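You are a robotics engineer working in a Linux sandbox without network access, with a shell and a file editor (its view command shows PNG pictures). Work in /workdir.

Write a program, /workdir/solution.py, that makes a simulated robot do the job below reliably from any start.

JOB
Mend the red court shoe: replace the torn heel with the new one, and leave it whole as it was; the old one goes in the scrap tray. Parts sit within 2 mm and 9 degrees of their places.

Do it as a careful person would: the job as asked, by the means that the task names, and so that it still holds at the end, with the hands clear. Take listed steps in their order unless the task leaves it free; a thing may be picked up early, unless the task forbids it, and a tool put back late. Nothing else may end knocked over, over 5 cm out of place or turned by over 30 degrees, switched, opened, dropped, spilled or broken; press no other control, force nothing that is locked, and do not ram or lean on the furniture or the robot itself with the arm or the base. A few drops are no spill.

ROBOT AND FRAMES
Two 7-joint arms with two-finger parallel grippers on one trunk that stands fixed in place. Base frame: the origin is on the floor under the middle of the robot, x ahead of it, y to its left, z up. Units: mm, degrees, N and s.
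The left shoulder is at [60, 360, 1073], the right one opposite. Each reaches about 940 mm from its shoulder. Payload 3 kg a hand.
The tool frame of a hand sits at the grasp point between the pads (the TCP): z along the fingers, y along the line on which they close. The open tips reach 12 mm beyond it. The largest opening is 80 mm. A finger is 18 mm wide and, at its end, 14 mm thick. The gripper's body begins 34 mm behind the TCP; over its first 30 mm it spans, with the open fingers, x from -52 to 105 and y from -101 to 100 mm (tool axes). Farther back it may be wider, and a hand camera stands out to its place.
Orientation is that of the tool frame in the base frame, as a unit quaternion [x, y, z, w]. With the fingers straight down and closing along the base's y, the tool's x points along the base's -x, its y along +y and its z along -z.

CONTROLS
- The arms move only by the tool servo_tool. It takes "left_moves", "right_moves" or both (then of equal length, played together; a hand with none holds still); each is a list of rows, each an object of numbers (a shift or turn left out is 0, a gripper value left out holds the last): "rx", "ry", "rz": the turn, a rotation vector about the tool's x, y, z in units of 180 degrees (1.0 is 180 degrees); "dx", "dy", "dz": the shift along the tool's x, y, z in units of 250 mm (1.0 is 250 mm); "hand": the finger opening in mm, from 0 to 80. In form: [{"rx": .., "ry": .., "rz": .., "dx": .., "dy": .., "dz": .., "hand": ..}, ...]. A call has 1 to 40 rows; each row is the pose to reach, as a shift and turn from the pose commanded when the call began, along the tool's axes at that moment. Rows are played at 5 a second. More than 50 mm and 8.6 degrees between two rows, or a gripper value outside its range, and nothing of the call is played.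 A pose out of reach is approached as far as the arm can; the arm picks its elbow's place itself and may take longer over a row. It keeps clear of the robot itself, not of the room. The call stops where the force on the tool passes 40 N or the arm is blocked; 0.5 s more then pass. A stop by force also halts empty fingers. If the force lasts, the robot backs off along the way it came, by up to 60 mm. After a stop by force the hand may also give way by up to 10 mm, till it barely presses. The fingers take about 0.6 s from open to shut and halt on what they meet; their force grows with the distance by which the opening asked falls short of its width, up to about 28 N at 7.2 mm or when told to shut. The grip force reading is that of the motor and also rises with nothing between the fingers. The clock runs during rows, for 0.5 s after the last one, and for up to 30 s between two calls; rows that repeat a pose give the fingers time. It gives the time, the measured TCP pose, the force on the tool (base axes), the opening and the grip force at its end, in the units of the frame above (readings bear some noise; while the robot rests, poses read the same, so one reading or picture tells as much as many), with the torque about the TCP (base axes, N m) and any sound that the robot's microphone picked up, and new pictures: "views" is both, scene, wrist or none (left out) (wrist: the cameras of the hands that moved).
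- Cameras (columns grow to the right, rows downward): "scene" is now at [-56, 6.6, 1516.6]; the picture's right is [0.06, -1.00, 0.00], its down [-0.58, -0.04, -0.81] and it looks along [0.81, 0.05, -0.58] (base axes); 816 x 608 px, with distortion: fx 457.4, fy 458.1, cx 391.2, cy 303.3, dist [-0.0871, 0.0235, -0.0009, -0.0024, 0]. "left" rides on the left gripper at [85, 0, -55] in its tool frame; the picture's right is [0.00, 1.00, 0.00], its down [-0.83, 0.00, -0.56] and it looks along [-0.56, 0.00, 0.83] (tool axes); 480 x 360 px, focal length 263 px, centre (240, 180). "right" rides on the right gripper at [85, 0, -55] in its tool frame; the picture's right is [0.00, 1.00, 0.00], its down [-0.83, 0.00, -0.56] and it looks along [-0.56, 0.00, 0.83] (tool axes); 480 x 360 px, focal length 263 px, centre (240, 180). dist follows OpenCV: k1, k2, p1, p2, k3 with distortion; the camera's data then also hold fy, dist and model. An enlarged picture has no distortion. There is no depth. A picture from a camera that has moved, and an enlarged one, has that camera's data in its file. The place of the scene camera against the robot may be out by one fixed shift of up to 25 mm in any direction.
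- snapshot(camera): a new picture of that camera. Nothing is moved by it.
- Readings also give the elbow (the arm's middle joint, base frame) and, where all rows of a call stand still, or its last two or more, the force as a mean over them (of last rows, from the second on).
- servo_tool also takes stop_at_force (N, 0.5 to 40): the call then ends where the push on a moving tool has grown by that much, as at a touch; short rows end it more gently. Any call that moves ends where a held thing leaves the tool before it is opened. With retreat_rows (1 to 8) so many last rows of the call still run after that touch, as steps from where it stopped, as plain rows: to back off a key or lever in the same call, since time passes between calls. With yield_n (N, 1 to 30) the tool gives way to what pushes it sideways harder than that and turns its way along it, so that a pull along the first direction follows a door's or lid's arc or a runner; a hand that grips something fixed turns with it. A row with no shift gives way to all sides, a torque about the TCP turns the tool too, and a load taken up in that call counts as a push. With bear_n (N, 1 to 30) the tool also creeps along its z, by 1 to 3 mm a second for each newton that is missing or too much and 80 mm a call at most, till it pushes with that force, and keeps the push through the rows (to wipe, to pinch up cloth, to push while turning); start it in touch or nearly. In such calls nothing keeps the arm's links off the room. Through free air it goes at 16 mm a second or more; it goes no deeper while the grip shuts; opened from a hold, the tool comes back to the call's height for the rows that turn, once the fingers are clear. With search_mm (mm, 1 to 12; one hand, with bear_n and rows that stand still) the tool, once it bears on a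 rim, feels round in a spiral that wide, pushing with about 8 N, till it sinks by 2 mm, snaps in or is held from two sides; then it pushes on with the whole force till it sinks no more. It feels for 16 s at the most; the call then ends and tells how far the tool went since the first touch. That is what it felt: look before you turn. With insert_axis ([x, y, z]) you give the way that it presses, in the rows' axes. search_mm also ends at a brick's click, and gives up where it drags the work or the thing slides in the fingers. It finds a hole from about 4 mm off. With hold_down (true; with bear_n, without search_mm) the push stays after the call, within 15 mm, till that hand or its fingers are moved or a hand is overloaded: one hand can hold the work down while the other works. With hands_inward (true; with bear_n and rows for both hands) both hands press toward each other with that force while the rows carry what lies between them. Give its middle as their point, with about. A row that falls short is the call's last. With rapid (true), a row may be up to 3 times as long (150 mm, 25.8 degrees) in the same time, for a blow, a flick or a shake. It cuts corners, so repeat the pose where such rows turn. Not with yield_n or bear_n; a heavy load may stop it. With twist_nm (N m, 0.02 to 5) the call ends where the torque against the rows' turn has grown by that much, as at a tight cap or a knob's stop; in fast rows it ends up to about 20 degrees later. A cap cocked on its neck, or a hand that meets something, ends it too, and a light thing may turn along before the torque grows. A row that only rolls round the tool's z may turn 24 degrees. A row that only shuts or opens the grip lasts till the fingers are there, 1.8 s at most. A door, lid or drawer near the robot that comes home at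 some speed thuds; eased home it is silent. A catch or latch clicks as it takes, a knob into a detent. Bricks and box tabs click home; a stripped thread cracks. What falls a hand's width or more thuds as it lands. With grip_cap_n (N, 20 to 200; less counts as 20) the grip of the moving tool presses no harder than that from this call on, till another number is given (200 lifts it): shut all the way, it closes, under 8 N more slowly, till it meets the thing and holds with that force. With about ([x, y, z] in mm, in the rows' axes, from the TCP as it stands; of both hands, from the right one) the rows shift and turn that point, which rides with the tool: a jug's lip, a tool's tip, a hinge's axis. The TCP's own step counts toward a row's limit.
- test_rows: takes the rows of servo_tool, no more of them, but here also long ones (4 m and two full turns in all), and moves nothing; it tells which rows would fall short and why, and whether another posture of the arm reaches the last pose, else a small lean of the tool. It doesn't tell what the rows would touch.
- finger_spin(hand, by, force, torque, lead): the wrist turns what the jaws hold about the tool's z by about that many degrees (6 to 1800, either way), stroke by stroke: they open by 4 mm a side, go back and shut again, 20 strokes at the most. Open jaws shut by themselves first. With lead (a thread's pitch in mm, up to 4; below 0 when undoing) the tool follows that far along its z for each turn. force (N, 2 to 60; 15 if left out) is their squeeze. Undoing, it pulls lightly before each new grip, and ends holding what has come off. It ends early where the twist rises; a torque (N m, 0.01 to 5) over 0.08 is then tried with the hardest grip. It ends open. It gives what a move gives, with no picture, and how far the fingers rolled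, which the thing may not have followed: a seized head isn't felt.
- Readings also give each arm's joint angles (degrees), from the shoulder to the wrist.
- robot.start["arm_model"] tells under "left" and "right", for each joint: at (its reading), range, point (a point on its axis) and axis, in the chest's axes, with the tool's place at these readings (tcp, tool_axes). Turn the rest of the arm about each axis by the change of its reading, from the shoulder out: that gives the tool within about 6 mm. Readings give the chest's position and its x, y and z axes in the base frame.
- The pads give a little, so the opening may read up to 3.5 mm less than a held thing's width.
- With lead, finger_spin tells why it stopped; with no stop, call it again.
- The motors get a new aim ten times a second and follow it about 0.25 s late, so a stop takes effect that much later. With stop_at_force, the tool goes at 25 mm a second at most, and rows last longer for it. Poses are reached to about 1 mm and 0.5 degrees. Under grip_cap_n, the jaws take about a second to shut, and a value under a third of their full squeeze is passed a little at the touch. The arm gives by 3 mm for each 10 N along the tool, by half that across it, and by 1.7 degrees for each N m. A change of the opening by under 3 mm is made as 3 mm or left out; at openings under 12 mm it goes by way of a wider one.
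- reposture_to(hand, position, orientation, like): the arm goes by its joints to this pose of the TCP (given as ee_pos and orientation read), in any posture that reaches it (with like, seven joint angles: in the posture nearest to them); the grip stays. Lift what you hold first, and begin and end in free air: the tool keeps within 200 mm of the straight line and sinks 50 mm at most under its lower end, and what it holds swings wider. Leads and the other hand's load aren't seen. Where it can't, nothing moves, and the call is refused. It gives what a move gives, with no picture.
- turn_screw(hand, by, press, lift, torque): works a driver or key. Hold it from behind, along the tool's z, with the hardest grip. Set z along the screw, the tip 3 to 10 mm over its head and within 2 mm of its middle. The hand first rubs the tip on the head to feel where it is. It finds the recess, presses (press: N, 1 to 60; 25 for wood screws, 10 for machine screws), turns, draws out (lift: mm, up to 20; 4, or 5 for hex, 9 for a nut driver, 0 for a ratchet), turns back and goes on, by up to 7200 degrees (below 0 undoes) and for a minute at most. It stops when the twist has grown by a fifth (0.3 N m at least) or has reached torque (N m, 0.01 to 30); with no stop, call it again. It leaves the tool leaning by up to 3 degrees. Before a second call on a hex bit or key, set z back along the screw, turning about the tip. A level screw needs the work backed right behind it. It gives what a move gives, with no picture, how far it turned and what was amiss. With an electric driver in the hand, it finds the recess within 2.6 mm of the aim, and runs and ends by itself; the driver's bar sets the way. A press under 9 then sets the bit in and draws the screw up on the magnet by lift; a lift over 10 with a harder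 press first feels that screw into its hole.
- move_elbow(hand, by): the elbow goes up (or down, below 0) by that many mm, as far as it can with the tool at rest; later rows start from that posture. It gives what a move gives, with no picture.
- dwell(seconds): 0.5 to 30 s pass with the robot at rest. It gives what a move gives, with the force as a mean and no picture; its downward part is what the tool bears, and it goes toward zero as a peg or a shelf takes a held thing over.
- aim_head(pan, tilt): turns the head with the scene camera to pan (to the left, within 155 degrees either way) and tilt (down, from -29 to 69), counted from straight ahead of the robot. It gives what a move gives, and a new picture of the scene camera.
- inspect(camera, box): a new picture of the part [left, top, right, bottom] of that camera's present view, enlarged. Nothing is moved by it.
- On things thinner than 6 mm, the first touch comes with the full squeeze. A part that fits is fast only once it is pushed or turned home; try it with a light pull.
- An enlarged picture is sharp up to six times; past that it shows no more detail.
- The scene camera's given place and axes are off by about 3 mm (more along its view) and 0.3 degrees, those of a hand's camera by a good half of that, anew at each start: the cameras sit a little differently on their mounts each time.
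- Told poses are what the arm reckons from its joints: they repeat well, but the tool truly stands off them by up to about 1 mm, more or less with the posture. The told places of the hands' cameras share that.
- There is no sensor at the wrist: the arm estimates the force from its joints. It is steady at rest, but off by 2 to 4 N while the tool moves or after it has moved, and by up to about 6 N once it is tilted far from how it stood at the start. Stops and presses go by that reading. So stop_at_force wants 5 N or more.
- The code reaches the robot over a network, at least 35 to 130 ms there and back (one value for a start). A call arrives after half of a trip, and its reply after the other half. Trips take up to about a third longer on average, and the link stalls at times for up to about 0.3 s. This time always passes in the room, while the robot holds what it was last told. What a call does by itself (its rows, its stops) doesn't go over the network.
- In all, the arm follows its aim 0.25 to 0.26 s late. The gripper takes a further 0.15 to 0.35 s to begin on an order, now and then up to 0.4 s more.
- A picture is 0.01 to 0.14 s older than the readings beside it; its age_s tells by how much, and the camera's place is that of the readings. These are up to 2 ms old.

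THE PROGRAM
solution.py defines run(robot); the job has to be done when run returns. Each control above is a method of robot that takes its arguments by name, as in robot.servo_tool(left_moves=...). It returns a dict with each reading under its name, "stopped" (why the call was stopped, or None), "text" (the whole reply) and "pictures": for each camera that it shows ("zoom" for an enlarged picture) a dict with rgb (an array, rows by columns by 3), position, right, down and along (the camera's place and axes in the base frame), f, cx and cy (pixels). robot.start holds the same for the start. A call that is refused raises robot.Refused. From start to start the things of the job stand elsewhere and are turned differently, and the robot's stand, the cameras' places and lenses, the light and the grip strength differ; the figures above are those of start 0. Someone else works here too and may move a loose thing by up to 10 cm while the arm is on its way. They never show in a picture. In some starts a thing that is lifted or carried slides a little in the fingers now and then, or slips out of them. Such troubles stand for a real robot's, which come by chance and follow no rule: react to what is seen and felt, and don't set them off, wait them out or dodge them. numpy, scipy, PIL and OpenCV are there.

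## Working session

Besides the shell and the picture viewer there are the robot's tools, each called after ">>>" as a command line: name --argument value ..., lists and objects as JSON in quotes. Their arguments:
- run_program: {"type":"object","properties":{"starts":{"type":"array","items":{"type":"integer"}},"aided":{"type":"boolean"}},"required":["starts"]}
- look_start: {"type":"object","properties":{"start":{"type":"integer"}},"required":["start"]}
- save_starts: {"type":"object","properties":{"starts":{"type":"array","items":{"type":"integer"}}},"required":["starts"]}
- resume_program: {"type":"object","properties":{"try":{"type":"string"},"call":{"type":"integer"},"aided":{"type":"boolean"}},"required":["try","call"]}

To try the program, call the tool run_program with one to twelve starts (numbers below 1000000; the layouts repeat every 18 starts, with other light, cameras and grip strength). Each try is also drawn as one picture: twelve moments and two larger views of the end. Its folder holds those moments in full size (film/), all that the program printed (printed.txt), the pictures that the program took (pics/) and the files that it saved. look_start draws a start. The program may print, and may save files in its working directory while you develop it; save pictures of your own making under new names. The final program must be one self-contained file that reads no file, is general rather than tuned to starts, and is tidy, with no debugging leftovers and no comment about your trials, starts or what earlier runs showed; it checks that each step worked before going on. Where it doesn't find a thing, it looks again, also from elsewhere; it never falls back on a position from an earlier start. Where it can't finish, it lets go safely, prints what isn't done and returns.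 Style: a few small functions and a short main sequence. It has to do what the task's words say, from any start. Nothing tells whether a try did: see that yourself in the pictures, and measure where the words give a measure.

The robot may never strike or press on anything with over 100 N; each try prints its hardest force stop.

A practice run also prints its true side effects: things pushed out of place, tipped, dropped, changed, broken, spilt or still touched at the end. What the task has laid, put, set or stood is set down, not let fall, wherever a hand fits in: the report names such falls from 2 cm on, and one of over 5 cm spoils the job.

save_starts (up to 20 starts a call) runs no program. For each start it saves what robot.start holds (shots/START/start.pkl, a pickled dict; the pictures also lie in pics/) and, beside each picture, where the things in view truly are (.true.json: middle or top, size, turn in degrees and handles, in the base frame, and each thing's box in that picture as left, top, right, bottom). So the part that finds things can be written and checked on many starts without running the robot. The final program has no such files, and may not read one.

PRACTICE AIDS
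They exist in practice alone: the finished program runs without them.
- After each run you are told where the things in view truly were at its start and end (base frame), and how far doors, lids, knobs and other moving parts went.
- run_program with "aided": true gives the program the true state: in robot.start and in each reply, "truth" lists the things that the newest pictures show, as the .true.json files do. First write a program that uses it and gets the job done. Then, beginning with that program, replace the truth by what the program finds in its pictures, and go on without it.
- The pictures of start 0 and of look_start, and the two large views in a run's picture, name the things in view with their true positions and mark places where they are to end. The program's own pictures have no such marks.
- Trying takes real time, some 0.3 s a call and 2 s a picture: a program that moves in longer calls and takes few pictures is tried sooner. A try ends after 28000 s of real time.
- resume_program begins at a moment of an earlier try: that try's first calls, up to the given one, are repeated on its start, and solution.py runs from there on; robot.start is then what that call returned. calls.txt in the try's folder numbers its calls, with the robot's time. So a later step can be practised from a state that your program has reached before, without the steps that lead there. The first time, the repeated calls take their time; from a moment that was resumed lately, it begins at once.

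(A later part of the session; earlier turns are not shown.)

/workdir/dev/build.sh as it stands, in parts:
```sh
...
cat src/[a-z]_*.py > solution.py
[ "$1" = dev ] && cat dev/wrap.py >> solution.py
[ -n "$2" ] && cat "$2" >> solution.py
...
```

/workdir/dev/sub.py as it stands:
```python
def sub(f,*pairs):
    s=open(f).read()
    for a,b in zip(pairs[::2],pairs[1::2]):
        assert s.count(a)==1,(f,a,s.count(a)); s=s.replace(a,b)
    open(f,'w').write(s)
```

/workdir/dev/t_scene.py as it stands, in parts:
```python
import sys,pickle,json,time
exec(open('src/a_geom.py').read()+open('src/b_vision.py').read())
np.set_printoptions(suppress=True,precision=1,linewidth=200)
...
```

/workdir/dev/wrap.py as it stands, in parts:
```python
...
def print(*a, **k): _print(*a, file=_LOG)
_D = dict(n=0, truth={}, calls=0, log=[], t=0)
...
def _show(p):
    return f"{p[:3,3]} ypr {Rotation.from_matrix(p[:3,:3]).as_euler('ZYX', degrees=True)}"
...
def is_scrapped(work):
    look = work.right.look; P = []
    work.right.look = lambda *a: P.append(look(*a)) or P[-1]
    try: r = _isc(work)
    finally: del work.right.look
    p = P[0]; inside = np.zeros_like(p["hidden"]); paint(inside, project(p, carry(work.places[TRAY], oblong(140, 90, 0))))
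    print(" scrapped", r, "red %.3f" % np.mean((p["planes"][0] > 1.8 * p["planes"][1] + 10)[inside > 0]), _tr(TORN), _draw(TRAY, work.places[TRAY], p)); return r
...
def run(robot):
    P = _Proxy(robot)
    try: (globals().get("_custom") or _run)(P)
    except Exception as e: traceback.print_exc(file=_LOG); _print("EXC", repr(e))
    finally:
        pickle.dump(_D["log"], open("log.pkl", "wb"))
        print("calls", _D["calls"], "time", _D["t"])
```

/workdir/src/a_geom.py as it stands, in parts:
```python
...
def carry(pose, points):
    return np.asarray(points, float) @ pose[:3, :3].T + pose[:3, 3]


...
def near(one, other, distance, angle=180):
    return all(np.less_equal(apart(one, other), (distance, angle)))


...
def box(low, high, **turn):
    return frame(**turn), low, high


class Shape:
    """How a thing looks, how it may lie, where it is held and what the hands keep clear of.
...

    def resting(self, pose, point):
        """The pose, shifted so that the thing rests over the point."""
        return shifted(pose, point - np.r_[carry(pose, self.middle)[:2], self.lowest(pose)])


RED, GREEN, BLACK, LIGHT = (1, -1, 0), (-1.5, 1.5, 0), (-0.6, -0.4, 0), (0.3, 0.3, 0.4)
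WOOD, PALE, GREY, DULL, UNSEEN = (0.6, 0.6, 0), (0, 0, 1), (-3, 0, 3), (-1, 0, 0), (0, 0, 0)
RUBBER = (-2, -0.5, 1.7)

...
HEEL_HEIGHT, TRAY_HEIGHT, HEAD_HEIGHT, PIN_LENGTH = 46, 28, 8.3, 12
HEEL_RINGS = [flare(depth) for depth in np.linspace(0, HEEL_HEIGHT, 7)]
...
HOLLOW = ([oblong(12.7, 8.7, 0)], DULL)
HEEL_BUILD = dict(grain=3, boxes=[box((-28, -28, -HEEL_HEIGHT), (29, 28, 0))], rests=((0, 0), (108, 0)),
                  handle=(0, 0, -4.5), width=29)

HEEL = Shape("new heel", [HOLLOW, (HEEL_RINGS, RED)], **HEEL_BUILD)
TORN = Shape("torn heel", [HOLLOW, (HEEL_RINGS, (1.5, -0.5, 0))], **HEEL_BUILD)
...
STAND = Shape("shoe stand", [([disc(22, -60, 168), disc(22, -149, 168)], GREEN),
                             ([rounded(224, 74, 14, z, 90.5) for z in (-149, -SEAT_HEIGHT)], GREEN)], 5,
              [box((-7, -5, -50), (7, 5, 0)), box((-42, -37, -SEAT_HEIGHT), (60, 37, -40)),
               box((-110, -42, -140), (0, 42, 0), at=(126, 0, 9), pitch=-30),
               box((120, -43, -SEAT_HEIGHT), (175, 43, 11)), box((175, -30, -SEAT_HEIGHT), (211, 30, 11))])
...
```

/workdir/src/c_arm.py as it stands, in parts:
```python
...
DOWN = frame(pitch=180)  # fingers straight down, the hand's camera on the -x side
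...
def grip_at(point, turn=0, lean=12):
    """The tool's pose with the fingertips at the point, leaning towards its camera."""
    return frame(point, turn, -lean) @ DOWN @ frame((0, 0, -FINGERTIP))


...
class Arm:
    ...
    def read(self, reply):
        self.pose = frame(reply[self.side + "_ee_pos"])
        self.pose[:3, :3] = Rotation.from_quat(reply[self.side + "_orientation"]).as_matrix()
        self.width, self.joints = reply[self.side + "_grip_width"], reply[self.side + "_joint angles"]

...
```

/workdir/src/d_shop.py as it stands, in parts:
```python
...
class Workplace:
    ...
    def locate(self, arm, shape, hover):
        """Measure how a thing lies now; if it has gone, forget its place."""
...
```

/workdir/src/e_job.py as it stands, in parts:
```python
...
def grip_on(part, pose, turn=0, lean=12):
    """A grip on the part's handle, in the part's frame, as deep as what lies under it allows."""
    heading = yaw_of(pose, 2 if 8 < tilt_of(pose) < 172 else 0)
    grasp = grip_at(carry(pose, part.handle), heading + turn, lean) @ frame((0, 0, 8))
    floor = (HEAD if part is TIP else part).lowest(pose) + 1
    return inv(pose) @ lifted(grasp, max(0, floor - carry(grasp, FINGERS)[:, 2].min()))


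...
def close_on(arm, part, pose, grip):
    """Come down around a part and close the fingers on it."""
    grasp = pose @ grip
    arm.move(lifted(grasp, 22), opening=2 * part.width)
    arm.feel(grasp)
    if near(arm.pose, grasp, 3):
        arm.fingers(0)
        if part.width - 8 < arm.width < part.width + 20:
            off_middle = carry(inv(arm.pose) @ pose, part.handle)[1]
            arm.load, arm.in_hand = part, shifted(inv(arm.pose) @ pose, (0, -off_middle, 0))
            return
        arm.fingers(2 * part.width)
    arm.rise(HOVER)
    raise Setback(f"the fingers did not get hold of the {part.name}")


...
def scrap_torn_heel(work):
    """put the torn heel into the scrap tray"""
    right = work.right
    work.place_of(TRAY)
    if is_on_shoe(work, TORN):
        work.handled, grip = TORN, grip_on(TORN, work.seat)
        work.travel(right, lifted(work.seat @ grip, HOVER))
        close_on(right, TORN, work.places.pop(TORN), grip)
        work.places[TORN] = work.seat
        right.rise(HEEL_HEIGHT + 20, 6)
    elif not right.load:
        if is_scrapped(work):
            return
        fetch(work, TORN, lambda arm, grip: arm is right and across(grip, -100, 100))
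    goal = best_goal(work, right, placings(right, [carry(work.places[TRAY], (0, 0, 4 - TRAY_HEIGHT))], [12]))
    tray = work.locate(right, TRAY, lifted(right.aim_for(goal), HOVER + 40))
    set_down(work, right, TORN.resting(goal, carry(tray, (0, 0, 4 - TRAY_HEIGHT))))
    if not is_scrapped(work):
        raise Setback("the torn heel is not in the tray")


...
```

View /workdir/pics/m.png

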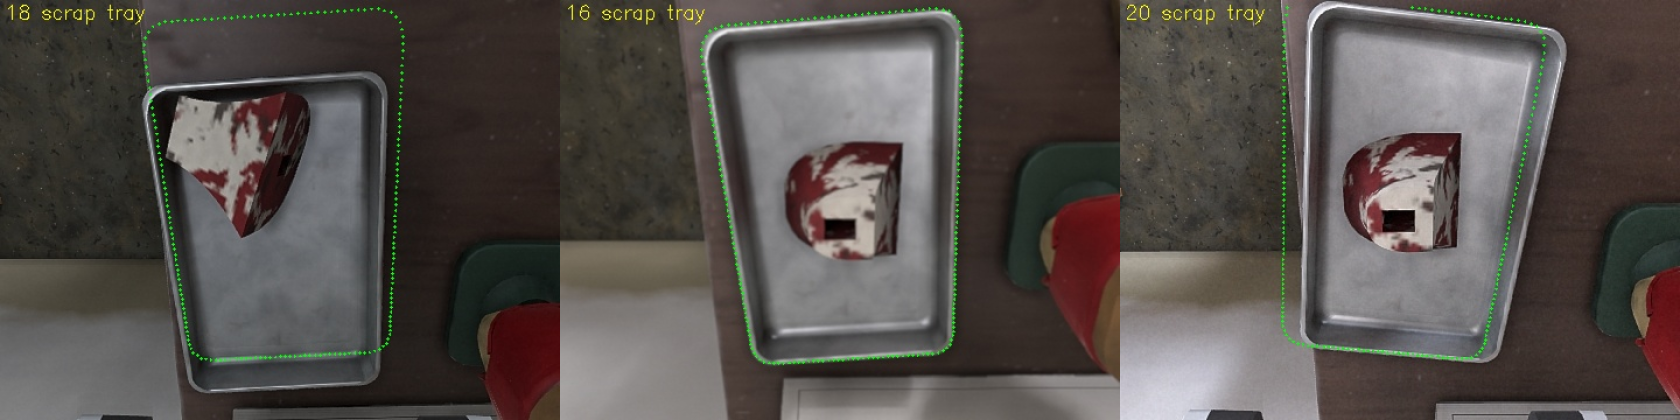

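```bash
cd /workdir; python3 - <<'E'
exec(open('dev/sub.py').read())
import re
sub('src/a_geom.py',
'''HEEL_BUILD = dict(grain=3, boxes=[box((-28, -28, -HEEL_HEIGHT), (29, 28, 0))], rests=((0, 0), (108, 0)),
                  handle=(0, 0, -4.5), width=29)

HEEL = Shape("new heel", [HOLLOW, (HEEL_RINGS, RED)], **HEEL_BUILD)
TORN = Shape("torn heel", [HOLLOW, (HEEL_RINGS, (1.5, -0.5, 0))], **HEEL_BUILD)
''','''HEEL_BUILD = dict(grain=3, boxes=[box((-28, -28, -HEEL_HEIGHT), (29, 28, 0))], rests=((0, 0), (108, 0)))

HEEL = Shape("new heel", [HOLLOW, (HEEL_RINGS, RED)], handle=(0, 0, -4.5), width=29, **HEEL_BUILD)
TORN = Shape("torn heel", [HOLLOW, (HEEL_RINGS, WARM)], width=40, **HEEL_BUILD)
''','RUBBER = (-2, -0.5, 1.7)','RUBBER, WARM = (-2, -0.5, 1.7), (3, 0, -2)',
'''    def resting(self, pose, point):
''','''    def held_at(self, pose):
        """Where the fingers take it: at its handle or, if it has none, in the middle of its upper part."""
        corners = carry(pose, self.corners)
        upper = corners[corners[:, 2] > corners[:, 2].max() - 20]
        return carry(pose, self.handle) if self.handle else (upper.min(0) + upper.max(0)) / 2

    def resting(self, pose, point):
''')
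s=open('src/e_job.py').read()
s=re.sub(r'def is_scrapped.*?\n\n\n','',s,flags=re.S)
open('src/e_job.py','w').write(s)
sub('src/e_job.py',
'grip_at(carry(pose, part.handle), heading','grip_at(part.held_at(pose), heading',
'''        if part.width - 8 < arm.width < part.width + 20:
            off_middle = carry(inv(arm.pose) @ pose, part.handle)[1]
''','''        if 0.55 < arm.width / part.width < 1.6:
            off_middle = carry(inv(arm.pose), grasp[:3, 3])[1]
''',
'''        if is_scrapped(work):
            return
''','',
'''    if not is_scrapped(work):
''','''    if any(np.abs(carry(inv(tray) @ work.locate(right, TORN, right.pose), TORN.middle)) > (60, 35, 20)):
''')
s=open('dev/wrap.py').read()
s=re.sub(r'_isc = is_scrapped.*?(?=def _traced)','',s,flags=re.S)
open('dev/wrap.py','w').write(s)
E
cat > dev/drop.py <<'E'

import random
_MODES = "@MODES@"
_play = Arm.play
def _pick(arm):
    if "mode" not in _D:
        _D["rnd"] = rnd = random.Random(int(1e3 * norm(arm.first_pose[:3, 3])) + 1); _D["todo"] = sorted(_MODES); _D["mode"] = None; _D["left"] = 0
    if _D["left"] <= 0 and _D["todo"] and (_D["mode"] is None or not arm.load):
        _D["mode"] = _D["todo"].pop(0); _D["left"] = _D["rnd"].uniform(*{"A": (150, 330), "B": (120, 330), "C": (40, 300), "D": (20, 130)}[_D["mode"]])
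        print("MODE", _D["mode"], _D["left"])
    fitted = HEEL in _D["work"].places and near(_D["work"].places[HEEL], _D["work"].seat, 15) if STAND in _D["work"].places else False
    return {"A": arm.load is TIP and not fitted, "B": arm.load is TORN, "C": arm.load is HEEL, "D": arm.load is TIP and fitted}[_D["mode"]]
def _play2(self, poses, opening=None, **options):
    if _pick(self) and _D["left"] > 0 and not options:
        last = self.pose
        for i, p in enumerate(poses):
            _D["left"] -= norm((p - last)[:3, 3]); last = p
            if _D["left"] <= 0:
                _play(self, poses[:i + 1]); print("   DROP at", _show(self.pose @ DOWN))
                _play(self, [self.pose] * 3, min(80, self.width + 14)); _play(self, [self.pose] * 4, 0)
                return False
    return _play(self, poses, opening, **options)
Arm.play = _play2
_attempt = attempt
def attempt(work, step):
    ok = _attempt(work, step)
    if "@STOP@" == step.__name__: print("The shoe is mended." if ok else "FAILED"); raise SystemExit
    return ok
E
cat > dev/mk.sh <<'E'
#!/bin/bash
sed -e "s/@MODES@/$1/" -e "s/@STOP@/$2/" /workdir/dev/drop.py > /tmp/drop.py; /workdir/dev/build.sh dev /tmp/drop.py
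E
sed -i 's/    except Exception as e: traceback/    except SystemExit: pass\n    except Exception as e: traceback/' dev/wrap.py
dev/mk.sh B scrap_torn_heel; sed -n '/^def scrap/,/^def fit_new/p' src/e_job.py
```

```text
1083 solution.py
def scrap_torn_heel(work):
    """put the torn heel into the scrap tray"""
    right = work.right
    work.place_of(TRAY)
    if is_on_shoe(work, TORN):
        work.handled, grip = TORN, grip_on(TORN, work.seat)
        work.travel(right, lifted(work.seat @ grip, HOVER))
        close_on(right, TORN, work.places.pop(TORN), grip)
        work.places[TORN] = work.seat
        right.rise(HEEL_HEIGHT + 20, 6)
    elif not right.load:
        fetch(work, TORN, lambda arm, grip: arm is right and across(grip, -100, 100))
    goal = best_goal(work, right, placings(right, [carry(work.places[TRAY], (0, 0, 4 - TRAY_HEIGHT))], [12]))
    tray = work.locate(right, TRAY, lifted(right.aim_for(goal), HOVER + 40))
    set_down(work, right, TORN.resting(goal, carry(tray, (0, 0, 4 - TRAY_HEIGHT))))
    if any(np.abs(carry(inv(tray) @ work.locate(right, TORN, right.pose), TORN.middle)) > (60, 35, 20)):
        raise Setback("the torn heel is not in the tray")


def fit_new_heel(work):
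```

>>> run_program --starts '[0,1,2,3,4,5,6,9]' --aided true

```text
start 0: the program ran to its end; ended at 250 s after 121 calls; force stops 0; side effects: none; picture: runs/034_start0/film.png
truly, at the start (base frame, mm): new heel middle [657.0, 96.0, 873.0], turned -39.0 degrees; small heel tip middle [761.0, -126.0, 1006.0], turned 90.0 degrees; torn heel middle [761.0, -126.0, 984.0], turned 90.0 degrees; scrap tray top [700.0, -228.0, 854.0], turned -93.0 degrees; red court shoe middle [762.0, -35.0, 945.0], turned 90.0 degrees; scrap tray middle [700.0, -228.0, 864.0], turned -93.0 degrees
truly, at the end (base frame, mm): new heel middle [657.0, 96.0, 873.0], turned -39.0 degrees; small heel tip middle [661.0, -53.0, 872.0], turned 15.0 degrees; torn heel middle [750.0, -247.0, 873.0], turned 121.0 degrees; scrap tray top [713.0, -233.0, 854.0], turned -91.0 degrees; red court shoe middle [762.0, -35.0, 945.0], turned 90.0 degrees; drilled block middle [662.0, -54.0, 862.0], turned -57.0 degrees
truly, parts that move: top stock chest drawer slides from 0 (shut) to 343 (open) mm: 0 at the start, 0 to 0 on the way, 0 at the end; second stock chest drawer slides from 0 (shut) to 343 (open) mm: 0 at the start, 0 to 0 on the way, 0 at the end

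start 1: the program ran to its end; ended at 139 s after 73 calls; force stops 0; side effects: re worn was dropped, not set down; picture: runs/034_start1/film.png
truly, at the start (base frame, mm): new heel middle [719.0, 233.0, 873.0], turned -90.0 degrees; small heel tip middle [761.0, -27.0, 1006.0], turned 90.0 degrees; torn heel middle [761.0, -26.0, 984.0], turned 90.0 degrees; scrap tray top [731.0, -136.0, 854.0], turned -87.0 degrees; scrap tray middle [731.0, -136.0, 864.0], turned -87.0 degrees; red court shoe middle [762.0, 65.0, 945.0], turned 90.0 degrees
truly, at the end (base frame, mm): new heel middle [719.0, 233.0, 873.0], turned -90.0 degrees; small heel tip middle [656.0, 93.0, 872.0], turned 15.0 degrees; torn heel middle [734.0, -136.0, 877.0], turned 14.0 degrees; scrap tray top [731.0, -135.0, 854.0], turned -87.0 degrees; scrap tray middle [731.0, -135.0, 864.0], turned -87.0 degrees; red court shoe middle [762.0, 65.0, 945.0], turned 90.0 degrees; drilled block middle [656.0, 93.0, 862.0], turned -93.0 degrees; leaflet middle [940.0, 107.0, 983.0], turned -90.0 degrees; top stock chest drawer middle [755.0, 150.0, 723.0], slid to 0.0 (shut 0.0, open 343.0)
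truly, parts that move: top stock chest drawer slides from 0 (shut) to 343 (open) mm: 0 at the start, 0 to 0 on the way, 0 at the end; second stock chest drawer slides from 0 (shut) to 343 (open) mm: 0 at the start, 0 to 0 on the way, 0 at the end

start 2: the program ran to its end; ended at 147 s after 77 calls; force stops 0; side effects: re worn on the floor; re worn was dropped, not set down; picture: runs/034_start2/film.png
truly, at the start (base frame, mm): new heel middle [614.0, 83.0, 873.0], turned 123.0 degrees; small heel tip middle [711.0, -76.0, 1006.0], turned 90.0 degrees; torn heel middle [711.0, -76.0, 984.0], turned 90.0 degrees; scrap tray top [665.0, -190.0, 854.0], turned -91.0 degrees; red court shoe middle [712.0, 15.0, 945.0], turned 90.0 degrees; scrap tray middle [665.0, -190.0, 864.0], turned -91.0 degrees; drilled block middle [620.0, -58.0, 862.0], turned -76.0 degrees; leaflet middle [880.0, 48.0, 983.0], turned -88.0 degrees
truly, at the end (base frame, mm): new heel middle [614.0, 83.0, 873.0], turned 123.0 degrees; small heel tip middle [619.0, -58.0, 872.0], turned 15.0 degrees; torn heel middle [684.0, -377.0, 19.0], turned -39.0 degrees; scrap tray top [665.0, -190.0, 854.0], turned -91.0 degrees; red court shoe middle [712.0, 15.0, 945.0], turned 90.0 degrees; drilled block middle [619.0, -58.0, 862.0], turned -76.0 degrees; top stock chest drawer middle [705.0, 100.0, 723.0], slid to 0.0 (shut 0.0, open 343.0); leaflet middle [880.0, 48.0, 983.0], turned -88.0 degrees; scrap tray middle [665.0, -190.0, 864.0], turned -91.0 degrees; second stock chest drawer middle [705.0, 100.0, 547.0], slid to 0.0 (shut 0.0, open 343.0)
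truly, parts that move: top stock chest drawer slides from 0 (shut) to 343 (open) mm: 0 at the start, 0 to 0 on the way, 0 at the end; second stock chest drawer slides from 0 (shut) to 343 (open) mm: 0 at the start, 0 to 0 on the way, 0 at the end

start 3: the program ran to its end; ended at 171 s after 93 calls; force stops 0; side effects: re worn was dropped, not set down; picture: runs/034_start3/film.png
truly, at the start (base frame, mm): new heel middle [606.0, 148.0, 873.0], turned -50.0 degrees; small heel tip middle [711.0, -27.0, 1006.0], turned 90.0 degrees; torn heel middle [711.0, -26.0, 984.0], turned 90.0 degrees; scrap tray top [679.0, -135.0, 854.0], turned -89.0 degrees; scrap tray middle [679.0, -135.0, 864.0], turned -89.0 degrees; red court shoe middle [712.0, 65.0, 945.0], turned 90.0 degrees; drilled block middle [607.0, 59.0, 862.0], turned -66.0 degrees
truly, at the end (base frame, mm): new heel middle [606.0, 148.0, 873.0], turned -50.0 degrees; small heel tip middle [607.0, 59.0, 872.0], turned 15.0 degrees; torn heel middle [677.0, -135.0, 877.0], turned 87.0 degrees; scrap tray top [679.0, -135.0, 854.0], turned -89.0 degrees; scrap tray middle [679.0, -135.0, 864.0], turned -89.0 degrees; red court shoe middle [712.0, 64.0, 945.0], turned 90.0 degrees; drilled block middle [607.0, 59.0, 862.0], turned -66.0 degrees; leaflet middle [873.0, 107.0, 983.0], turned -90.0 degrees; top stock chest drawer middle [705.0, 150.0, 723.0], slid to 0.0 (shut 0.0, open 343.0)
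truly, parts that move: top stock chest drawer slides from 0 (shut) to 343 (open) mm: 0 at the start, 0 to 0 on the way, 0 at the end; second stock chest drawer slides from 0 (shut) to 343 (open) mm: 0 at the start, 0 to 0 on the way, 0 at the end

start 4: the program ran to its end; ended at 481 s after 247 calls; force stops 0; side effects: none; picture: runs/034_start4/film.png
truly, at the start (base frame, mm): new heel middle [676.0, 137.0, 873.0], turned -27.0 degrees; small heel tip middle [711.0, -176.0, 1006.0], turned 90.0 degrees; torn heel middle [711.0, -176.0, 984.0], turned 90.0 degrees; scrap tray top [702.0, -279.0, 854.0], turned -86.0 degrees; scrap tray middle [702.0, -279.0, 864.0], turned -86.0 degrees; red court shoe middle [712.0, -85.0, 945.0], turned 90.0 degrees; drilled block middle [606.0, -144.0, 862.0], turned -67.0 degrees
truly, at the end (base frame, mm): new heel middle [676.0, 137.0, 873.0], turned -27.0 degrees; small heel tip middle [607.0, -144.0, 872.0], turned 15.0 degrees; torn heel middle [678.0, -276.0, 873.0], turned -2.0 degrees; scrap tray top [703.0, -280.0, 854.0], turned -86.0 degrees; scrap tray middle [703.0, -280.0, 864.0], turned -86.0 degrees; drilled block middle [607.0, -144.0, 862.0], turned -67.0 degrees; red court shoe middle [712.0, -85.0, 945.0], turned 90.0 degrees; leaflet middle [899.0, -102.0, 983.0], turned -90.0 degrees; top stock chest drawer middle [705.0, 0.0, 723.0], slid to 0.0 (shut 0.0, open 343.0)
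truly, parts that move: top stock chest drawer slides from 0 (shut) to 343 (open) mm: 0 at the start, 0 to 0 on the way, 0 at the end; second stock chest drawer slides from 0 (shut) to 343 (open) mm: 0 at the start, 0 to 0 on the way, 0 at the end

start 5: the program ran to its end; ended at 197 s after 95 calls; force stops 0; side effects: re worn was dropped, not set down; picture: runs/034_start5/film.png
truly, at the start (base frame, mm): new heel middle [729.0, 179.0, 873.0], turned -50.0 degrees; small heel tip middle [711.0, -177.0, 1006.0], turned 90.0 degrees; torn heel middle [711.0, -176.0, 984.0], turned 90.0 degrees; scrap tray top [643.0, -291.0, 854.0], turned -95.0 degrees; red court shoe middle [712.0, -85.0, 945.0], turned 90.0 degrees; scrap tray middle [643.0, -291.0, 864.0], turned -95.0 degrees; drilled block middle [598.0, -150.0, 862.0], turned -73.0 degrees
truly, at the end (base frame, mm): new heel middle [729.0, 179.0, 873.0], turned -50.0 degrees; small heel tip middle [599.0, -150.0, 872.0], turned 30.0 degrees; torn heel middle [682.0, -309.0, 873.0], turned 97.0 degrees; scrap tray top [643.0, -291.0, 854.0], turned -95.0 degrees; red court shoe middle [712.0, -85.0, 945.0], turned 90.0 degrees; scrap tray middle [643.0, -291.0, 864.0], turned -95.0 degrees; drilled block middle [598.0, -150.0, 862.0], turned -73.0 degrees
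truly, parts that move: top stock chest drawer slides from 0 (shut) to 343 (open) mm: 0 at the start, 0 to 0 on the way, 0 at the end; second stock chest drawer slides from 0 (shut) to 343 (open) mm: 0 at the start, 0 to 0 on the way, 0 at the end

start 6: the program ran to its end; ended at 175 s after 95 calls; force stops 0; side effects: none; picture: runs/034_start6/film.png
truly, at the start (base frame, mm): new heel middle [725.0, 230.0, 873.0], turned 80.0 degrees; small heel tip middle [761.0, -77.0, 1006.0], turned 90.0 degrees; torn heel middle [761.0, -76.0, 984.0], turned 90.0 degrees; scrap tray top [713.0, -185.0, 854.0], turned -81.0 degrees; scrap tray middle [713.0, -185.0, 864.0], turned -81.0 degrees
truly, at the end (base frame, mm): new heel middle [725.0, 230.0, 873.0], turned 80.0 degrees; small heel tip middle [666.0, 1.0, 872.0], turned 0.0 degrees; torn heel middle [712.0, -186.0, 877.0], turned 88.0 degrees; scrap tray top [713.0, -185.0, 854.0], turned -81.0 degrees; scrap tray middle [713.0, -185.0, 864.0], turned -81.0 degrees; red court shoe middle [762.0, 14.0, 945.0], turned 90.0 degrees; drilled block middle [666.0, 1.0, 862.0], turned -111.0 degrees; leaflet middle [934.0, -5.0, 983.0], turned -94.0 degrees; top stock chest drawer middle [755.0, 100.0, 723.0], slid to 0.0 (shut 0.0, open 343.0)
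truly, parts that move: top stock chest drawer slides from 0 (shut) to 343 (open) mm: 0 at the start, 0 to 0 on the way, 0 at the end; second stock chest drawer slides from 0 (shut) to 343 (open) mm: 0 at the start, 0 to 0 on the way, 0 at the end

start 9: the program ran to its end; ended at 149 s after 81 calls; force stops 0; side effects: none; picture: runs/034_start9/film.png
truly, at the start (base frame, mm): new heel middle [683.0, 289.0, 873.0], turned 65.0 degrees; small heel tip middle [711.0, -27.0, 1006.0], turned 90.0 degrees; torn heel middle [711.0, -26.0, 984.0], turned 90.0 degrees; scrap tray top [637.0, -130.0, 854.0], turned -91.0 degrees; red court shoe middle [712.0, 65.0, 945.0], turned 90.0 degrees; drilled block middle [602.0, 101.0, 862.0], turned -69.0 degrees; scrap tray middle [637.0, -130.0, 864.0], turned -91.0 degrees
truly, at the end (base frame, mm): new heel middle [683.0, 289.0, 873.0], turned 65.0 degrees; small heel tip middle [602.0, 101.0, 872.0], turned 15.0 degrees; torn heel middle [638.0, -131.0, 877.0], turned 87.0 degrees; scrap tray top [637.0, -130.0, 854.0], turned -91.0 degrees; scrap tray middle [637.0, -130.0, 864.0], turned -91.0 degrees; red court shoe middle [712.0, 64.0, 945.0], turned 90.0 degrees; drilled block middle [602.0, 101.0, 862.0], turned -69.0 degrees; top stock chest drawer middle [705.0, 150.0, 723.0], slid to 0.0 (shut 0.0, open 343.0); leaflet middle [887.0, 147.0, 983.0], turned -93.0 degrees
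truly, parts that move: top stock chest drawer slides from 0 (shut) to 343 (open) mm: 0 at the start, 0 to 0 on the way, 0 at the end; second stock chest drawer slides from 0 (shut) to 343 (open) mm: 0 at the start, 0 to 0 on the way, 0 at the end
```

```bash
cd /workdir; ls; ls src dev; wc -l src/*.py; cat src/a_*.py src/b_*.py
```

```text
__pycache__
dev
pics
runs
shots
solution.py
src
start0
dev:
base.py
build.sh
drop.py
e1.py
e2.py
e3.py
e4.py
e5.py
e6.py
e7.py
fallback_v1.py
fits.sh
lib.py
mk.sh
mont.py
ortho.py
shape.py
show.sh
src_v1
src_v2
sub.py
sum.py
t_fing.py
t_hand.py
t_plan.py
t_scene.py
t_tip.py
t_tip2.py
t_tray.py
vis0.py
wrap.py
x1.py
x2.py
x3.py
x4.py
x5.py

src:
a_geom.py
b_vision.py
c_arm.py
d_shop.py
e_job.py
  166 src/a_geom.py
  177 src/b_vision.py
  163 src/c_arm.py
  150 src/d_shop.py
  302 src/e_job.py
  958 total
"""Replace the torn heel of the court shoe.

One hand holds the shoe down while the other pulls the heel tip and parks it in the drilled block.
The torn heel goes into the scrap tray, the new one goes over the post, and the tip is clicked in again.
Things are found by matching the outlines of their shapes with the edges in the pictures.
Poses are 4 x 4 matrices in the base frame; lengths are in mm, angles in degrees.
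"""
from itertools import product

import cv2
import numpy as np
from numpy.linalg import inv, norm
from scipy.ndimage import map_coordinates
from scipy.spatial.transform import Rotation


class Trouble(Exception):
    """The job cannot go on."""


class Setback(Trouble):
    """Something is not as it was taken to be: look again and repeat the step."""


# ---------------------------------------------------------------- poses

ALL_ROUND = range(0, 360, 15)


def frame(at=(0, 0, 0), yaw=0, pitch=0, roll=0):
    pose = np.eye(4)
    pose[:3, :3] = Rotation.from_euler("ZYX", [yaw, pitch, roll], degrees=True).as_matrix()
    pose[:3, 3] = at
    return pose


def carry(pose, points):
    return np.asarray(points, float) @ pose[:3, :3].T + pose[:3, 3]


def shifted(pose, by):
    return np.c_[pose[:, :3], pose[:, 3] + np.r_[by, 0]]


def lifted(pose, height):
    return shifted(pose, (0, 0, height))


def yaw_of(pose, axis=0):
    return np.degrees(np.arctan2(pose[1, axis], pose[0, axis]))


def tilt_of(pose):
    return np.degrees(np.arccos(np.clip(pose[2, 2], -1, 1)))


def apart(one, other):
    """The distance and the angle between two poses."""
    step = inv(one) @ other
    return norm(step[:3, 3]), np.degrees(Rotation.from_matrix(step[:3, :3]).magnitude())


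def near(one, other, distance, angle=180):
    return all(np.less_equal(apart(one, other), (distance, angle)))


# ---------------------------------------------------------------- shapes

def oblong(length, width, z, x=0, y=0):
    return np.array([(x + a * length / 2, y + b * width / 2, z) for a, b in ((1, 1), (-1, 1), (-1, -1), (1, -1))])


def rounded(length, width, radius, z, x=0):
    corners = oblong(length - 2 * radius, width - 2 * radius, z, x)
    turns = np.radians(np.add.outer([0, 90, 180, 270], [0, 30, 60, 90])).ravel()
    return corners.repeat(4, 0) + radius * np.c_[np.cos(turns), np.sin(turns), 0 * turns]


def disc(diameter, z, x=0):
    turns = np.arange(16) * np.pi / 8
    return (x, 0, z) + diameter / 2 * np.c_[np.cos(turns), np.sin(turns), 0 * turns]


def dee(front, back, half, z):
    """The section of a heel: flat towards +x, round at the back."""
    turns = np.linspace(-np.pi / 2, np.pi / 2, 15)
    x = back + 0.72 * (front - back) * (1 - np.abs(np.cos(turns)) ** 0.77)
    y = half * np.sign(turns) * np.abs(np.sin(turns)) ** 0.77
    return np.c_[np.r_[x, front, front], np.r_[y, half, -half], np.full(17, z)]


def flare(depth):
    wide = 15 * (depth / HEEL_HEIGHT) ** 1.7
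    return dee(13.3 + 1.05 * wide, -12.6 - wide, 13 + wide, -depth)


def box(low, high, **turn):
    return frame(**turn), low, high


class Shape:
    """How a thing looks, how it may lie, where it is held and what the hands keep clear of.

    Its layers are listed from the top down. A layer is a stack of rings and a tint: the weights of red,
    green and blue by which it outshines what lies around it. Searches go in steps of the grain.
    Rests are the tilts at which it can lie, each with the height of its lowest point over the bench.
    """

    def __init__(self, name, layers, grain, boxes=(), rests=((0, 0),), handle=None, width=None, least_merit=0.2):
        self.name, self.layers, self.grain, self.boxes = name, layers, grain, boxes
        self.rests, self.handle, self.width, self.least_merit = rests, handle, width, least_merit
        self.corners = np.concatenate([ring for rings, _ in layers for ring in rings])
        self.middle = (self.corners.min(0) + self.corners.max(0)) / 2
        self.size = norm(self.corners - self.middle, axis=1).max() + 4

    def lowest(self, pose):
        return carry(pose, self.corners)[:, 2].min()

    def held_at(self, pose):
        """Where the fingers take it: at its handle or, if it has none, in the middle of its upper part."""
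        corners = carry(pose, self.corners)
        upper = corners[corners[:, 2] > corners[:, 2].max() - 20]
        return carry(pose, self.handle) if self.handle else (upper.min(0) + upper.max(0)) / 2

    def resting(self, pose, point):
        """The pose, shifted so that the thing rests over the point."""
        return shifted(pose, point - np.r_[carry(pose, self.middle)[:2], self.lowest(pose)])


RED, GREEN, BLACK, LIGHT = (1, -1, 0), (-1.5, 1.5, 0), (-0.6, -0.4, 0), (0.3, 0.3, 0.4)
WOOD, PALE, GREY, DULL, UNSEEN = (0.6, 0.6, 0), (0, 0, 1), (-3, 0, 3), (-1, 0, 0), (0, 0, 0)
RUBBER, WARM = (-2, -0.5, 1.7), (3, 0, -2)

BENCH = 850        # rough height of a bench: close looks give the real one
SEAT_HEIGHT = 157  # from the bench to the heel's top; the seat is the frame there, with x towards the toe
HEEL_HEIGHT, TRAY_HEIGHT, HEAD_HEIGHT, PIN_LENGTH = 46, 28, 8.3, 12

HEEL_RINGS = [flare(depth) for depth in np.linspace(0, HEEL_HEIGHT, 7)]
HEAD_RINGS = [dee(13.2, -12.7, 13, 0), dee(13.2, -12.7, 13, 7.3), dee(12.4, -11.9, 12.2, HEAD_HEIGHT)]
PIN_RINGS = [disc(3.8, 0), disc(3.8, 2.5 - PIN_LENGTH), disc(0.8, -PIN_LENGTH)]
HOLLOW = ([oblong(12.7, 8.7, 0)], DULL)
HEEL_BUILD = dict(grain=3, boxes=[box((-28, -28, -HEEL_HEIGHT), (29, 28, 0))], rests=((0, 0), (108, 0)))

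HEEL = Shape("new heel", [HOLLOW, (HEEL_RINGS, RED)], handle=(0, 0, -4.5), width=29, **HEEL_BUILD)
TORN = Shape("torn heel", [HOLLOW, (HEEL_RINGS, WARM)], width=40, **HEEL_BUILD)
TIP = Shape("heel tip", [(HEAD_RINGS, RUBBER), (PIN_RINGS, LIGHT)], 2, [box((-13, -13, 0), (13, 13, HEAD_HEIGHT))],
            rests=((0, 12), (43, 0), (180, 0), (90, 0)), handle=(0, 0, 5), width=25, least_merit=0.3)
HEAD = Shape("heel tip's head", [(HEAD_RINGS, BLACK)], 1.5)
BORE = Shape("post's bore", [([disc(4.1, -0.3)], BLACK)], 0.4)
BLOCK = Shape("drilled block", [([disc(4.6, 0)], BLACK),
                                ([oblong(20.5, 20.5, 0), oblong(22, 22, -1), oblong(22, 22, -16)], PALE),
                                ([oblong(51.3, 51.3, -16), oblong(51.3, 51.3, -24)], WOOD)], 3,
              [box((-26, -26, -24), (26, 26, -16)), box((-11, -11, -16), (11, 11, 0))])
TRAY = Shape("scrap tray", [([rounded(150, 100, 10, 0)], GREY), ([oblong(140, 90, -TRAY_HEIGHT)], UNSEEN)], 5,
             [box((far - 5, -wide, -TRAY_HEIGHT), (far, wide, 0), yaw=yaw)
              for far, wide, yaw in ((75, 50, 0), (50, 75, 90), (75, 50, 180), (50, 75, 270))])
LEAFLET = Shape("leaflet", [([oblong(420, 0, z, y=-0.47 * z) for z in heights], tint)
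                            for heights, tint in (((60, 265), UNSEEN), ((0, 60), PALE))], 4,
                [box((-213, -80, -5), (213, 5, 295), roll=25)])
STAND = Shape("shoe stand", [([disc(22, -60, 168), disc(22, -149, 168)], GREEN),
                             ([rounded(224, 74, 14, z, 90.5) for z in (-149, -SEAT_HEIGHT)], GREEN)], 5,
              [box((-7, -5, -50), (7, 5, 0)), box((-42, -37, -SEAT_HEIGHT), (60, 37, -40)),
               box((-110, -42, -140), (0, 42, 0), at=(126, 0, 9), pitch=-30),
               box((120, -43, -SEAT_HEIGHT), (175, 43, 11)), box((175, -30, -SEAT_HEIGHT), (211, 30, 11))])
PADS = Shape("finger pads", [([oblong(19, 8.5, z, y=y) for z in (-4.9, 9)], BLACK) for y in (-44.7, 44.7)], 1.5)


# ---------------------------------------------------------------- pictures

COMPASS = disc(2, 0)[::2, :2].T


def lens(picture):
    """The matrix that takes a ray to its pixel, times its depth."""
    return np.array([picture["f"] * picture["right"] + picture["cx"] * picture["along"],
                     picture["f"] * picture["down"] + picture["cy"] * picture["along"], picture["along"]])


def project(picture, points):
    pixels = (points - picture["position"]) @ lens(picture).T
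    return pixels[..., :2] / pixels[..., 2:]


def pixel_size(picture, point):
    return (point - picture["position"]) @ picture["along"] / picture["f"]


def paint(mask, pixels):
    """Fill the hull of the pixels in the mask and give the indices of its corners."""
    corners = cv2.convexHull(pixels.astype(np.float32), returnPoints=False)[:, 0]
    cv2.fillConvexPoly(mask, np.round(pixels[corners] * 16).astype(np.int32), 1, shift=4)
    return corners


def hide(picture, pose, corners):
    """Mark what lies behind the corners as out of sight."""
    paint(picture["hidden"], project(picture, carry(pose, corners)))


def outline(shape, pose, picture, hidden, gap):
    """Points along the visible outline (shape's frame), their outward normals in the picture and their tints."""
    covered = hidden.copy()
    last = np.array(covered.shape[::-1]) - 1
    found = []
    for rings, tint in shape.layers[::1 if carry(inv(pose), picture["position"])[2] > 0 else -1]:
        points, normals = [], []
        for k in range(max(1, len(rings) - 1)):
            corners = np.concatenate(rings[k:k + 2])
            pixels = project(picture, carry(pose, corners))
            a = paint(covered, pixels)
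            b = np.roll(a, -1)
            ends = np.r_[0, np.cumsum(norm(corners[b] - corners[a], axis=1))]
            steps = np.linspace(0, ends[-1], max(12, int(ends[-1] / gap)), endpoint=False) + 0.1
            edge = np.searchsorted(ends, steps) - 1
            share = (steps - ends[edge]) / np.diff(ends)[edge]
            points.append(corners[a[edge]] + share[:, None] * (corners[b] - corners[a])[edge])
            outward = (pixels[b] - pixels[a])[edge] @ [[0, -1], [1, 0]]
            normals.append(outward / norm(outward, axis=1, keepdims=True))
        points, normals = np.concatenate(points), np.concatenate(normals)
        beside = np.round(project(picture, carry(pose, points)) + 2 * normals).astype(int)
        seen = ((beside > 3) & (beside < last - 3)).all(1) & any(tint)
        seen[seen] = covered[beside[seen, 1], beside[seen, 0]] == 0
        found.append(np.c_[points, normals, np.tile(tint, (len(points), 1))][seen])
    return np.split(np.concatenate(found), [3, 5], axis=1)


def search(shape, picture, guesses, radius):
    """Slide each guessed pose over its level plane; give the best match with the edges and its score (up to 1)."""
    shrink = min(1, 2 * pixel_size(picture, np.mean(guesses, 0)[:3, 3]) / shape.grain)
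    small = cv2.resize(picture["rgb"].astype(np.float32), None, fx=shrink, fy=shrink, interpolation=cv2.INTER_AREA)
    logs = cv2.GaussianBlur(np.log(small + 12), (0, 0), 1.3)
    shown = 1 - cv2.resize(picture["hidden"], logs.shape[1::-1], interpolation=cv2.INTER_NEAREST)
    fields = {}
    for tint in {tint for _, tint in shape.layers}:
        slopes = np.dstack(np.gradient(logs @ np.float32(tint))[::-1])
        fields[tint] = -slopes * (shown / (norm(slopes, axis=2) + 0.04))[..., None]
    steps = np.arange(-radius, radius + 0.1, shape.grain)
    shifts = np.array(list(product(steps, steps, [0])))
    small_lens = np.array([[shrink, 0, shrink / 2 - 0.5], [0, shrink, shrink / 2 - 0.5], [0, 0, 1]]) @ lens(picture)
    moves = np.float32(small_lens @ shifts.T)[:, None]
    best, nothing = (guesses[0], 0), np.zeros_like(picture["hidden"])
    for guess in guesses:
        points, normals, tints = outline(shape, guess, picture, nothing, 1.5 * shape.grain)
        rays = np.float32(small_lens @ (carry(guess, points) - picture["position"]).T)[..., None]
        matches = np.zeros((len(points), len(shifts)), np.float32)
        for tint in {tuple(tint) for tint in tints}:
            own = (tints == tint).all(1)
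            columns, rows, depths = rays[:, own] + moves
            falls = cv2.remap(fields[tint], columns / depths, rows / depths, cv2.INTER_NEAREST)
            matches[own] = (falls @ np.float32(normals[own, :, None]))[..., 0]
        facing = np.float32(np.maximum(normals @ COMPASS, 0) ** 4)
        weakest_side = ((facing / (facing.sum(0) + 0.1)).T @ matches).min(0)
        scores = (matches.sum(0) / max(len(points), 12) + weakest_side) / 2
        if scores.max() > best[1]:
            best = shifted(guess, shifts[scores.argmax()]), scores.max()
    return best


def find_edges(picture, pixels, normals, tints, reach):
    """How far along its normal the strongest edge lies from each pixel, and its strength."""
    steps = np.arange(-reach - 5, reach + 6)
    where = np.moveaxis(pixels[:, None] + steps[:, None] * normals[:, None], -1, 0)[::-1]
    colours = np.stack([map_coordinates(plane, where, order=1, mode="nearest") for plane in picture["planes"]], -1)
    falls = (colours[:, 2:-4] - colours[:, 4:-2])
    levels = (colours[:, :-6] + colours[:, 6:]) / 2 + 12
    each = np.arange(len(pixels))
    strength = np.einsum("nsc,nc->ns", falls / levels, tints)[:, 2:-2]
    inside = np.einsum("nsc,nc->ns", np.log(colours[:, 2:-8] + 12), tints)
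    for tint in np.unique(tints, axis=0):  # an edge counts less where its inner side lacks the layer's usual tint
        own = (tints == tint).all(1)
        usual = np.median(inside[each, strength.argmax(1)][own])
        strength[own] *= np.exp(3 * np.minimum(inside[own] - usual, 0))
    peak = strength.argmax(1) + 2
    slope = np.einsum("nsc,nc->ns", falls, tints / levels[each, peak])
    peak += np.argmax([slope[each, peak + k] for k in (-1, 0, 1)], 0) - 1
    before, top, after = (slope[each, peak + k] for k in (-1, 0, 1))
    between = np.clip((before - after) / (2 * np.minimum(before - 2 * top + after, -1e-6)), -1, 1)
    return steps[peak + 3] + between, top


def refine(shape, pose, pictures, slack, reach, axes):
    """Pull the pose onto the edges; give it with the share of the outline that lies on one.

    Slack tells how far the pose may be off along and about the x, y and z of the axes.
    """
    weights = np.diag(1 / np.square(slack))
    change = np.zeros(6)

    def changed(by):
        return axes @ frame(by[:3], *by[:2:-1]) @ inv(axes) @ pose

    for span in np.geomspace(reach, 0.6, 9):
        slopes, misses, trust, hits = [], [], [], []
        trials = [changed(change + 0.01 * step) for step in np.eye(7, 6)]
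        for picture in pictures:
            size = pixel_size(picture, pose[:3, 3])
            points, normals, tints = outline(shape, trials[6], picture, picture["hidden"], shape.grain / 3)
            pixels = np.array([project(picture, carry(trial, points)) for trial in trials])
            offsets, strength = find_edges(picture, pixels[6], normals, tints, int(max(3, span / size)))
            slopes.append(((pixels[:6] - pixels[6]) * normals).sum(-1).T * size / 0.01)
            misses.append(offsets * size)
            trust.append(np.clip(strength / 0.1, 0, 1) ** 2)
            hits.append((np.abs(offsets) < max(2, 0.5 / size)) & (strength > 0.03))
        slopes, misses, trust, hits = map(np.concatenate, (slopes, misses, trust, hits))
        if len(hits) < 8:
            return pose, 0
        step = np.zeros(6)
        for _ in range(5):
            weighted = slopes.T * trust / (1 + ((misses - slopes @ step) / (0.35 * span)) ** 2) / 0.4 ** 2
            step = np.linalg.solve(weighted @ slopes + weights, weighted @ misses - weights @ change)
        change += step
    return changed(change), hits.mean()


def match(shape, pictures, groups, radius):
    """The pose that suits the pictures best, starting from each group of guesses, and its merit (up to 1)."""
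    best = groups[0][0], 0
    for guesses in groups:
        pose, score = search(shape, pictures[0], guesses, radius)
        height = shape.grain if len(pictures) > 1 else 0.01
        tilt = 10 if tilt_of(pose) > 5 else 0.01
        pose, share = refine(shape, pose, pictures, (15, 15, height, tilt, tilt, 10), 2 * shape.grain + 2,
                             frame(pose[:3, 3]))
        sunk = shape.lowest(guesses[0]) - shape.lowest(pose)
        merit = score * share * np.clip(2 - sunk / 3, 0, 1)
        if merit > best[1]:
            best = pose, merit
    return best


def enlarge(robot, name, camera, point, size):
    """An enlarged picture of what lies within the size around the point."""
    whole = np.array(camera["rgb"].shape[1::-1])
    half = whole / 2 * np.clip(2 * size / pixel_size(camera, point) / whole[1], 1 / 6, 1)
    middle = np.clip(project(camera, point), half, whole - half)
    box = [int(edge) for edge in np.r_[middle - half, middle + half]]
    picture = robot.inspect(camera=name, box=box)["pictures"]["zoom"]
    picture = dict(picture, **{key: np.array(picture[key], float) for key in ("position", "right", "down", "along")})
    picture["cx"], picture["cy"] = picture["cx"] - 0.5, picture["cy"] - 0.5
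    picture["planes"] = np.moveaxis(cv2.GaussianBlur(picture["rgb"].astype(np.float32), (0, 0), 1.3), -1, 0)
    picture["hidden"] = np.zeros(picture["rgb"].shape[:2], np.uint8)
    return picture
```

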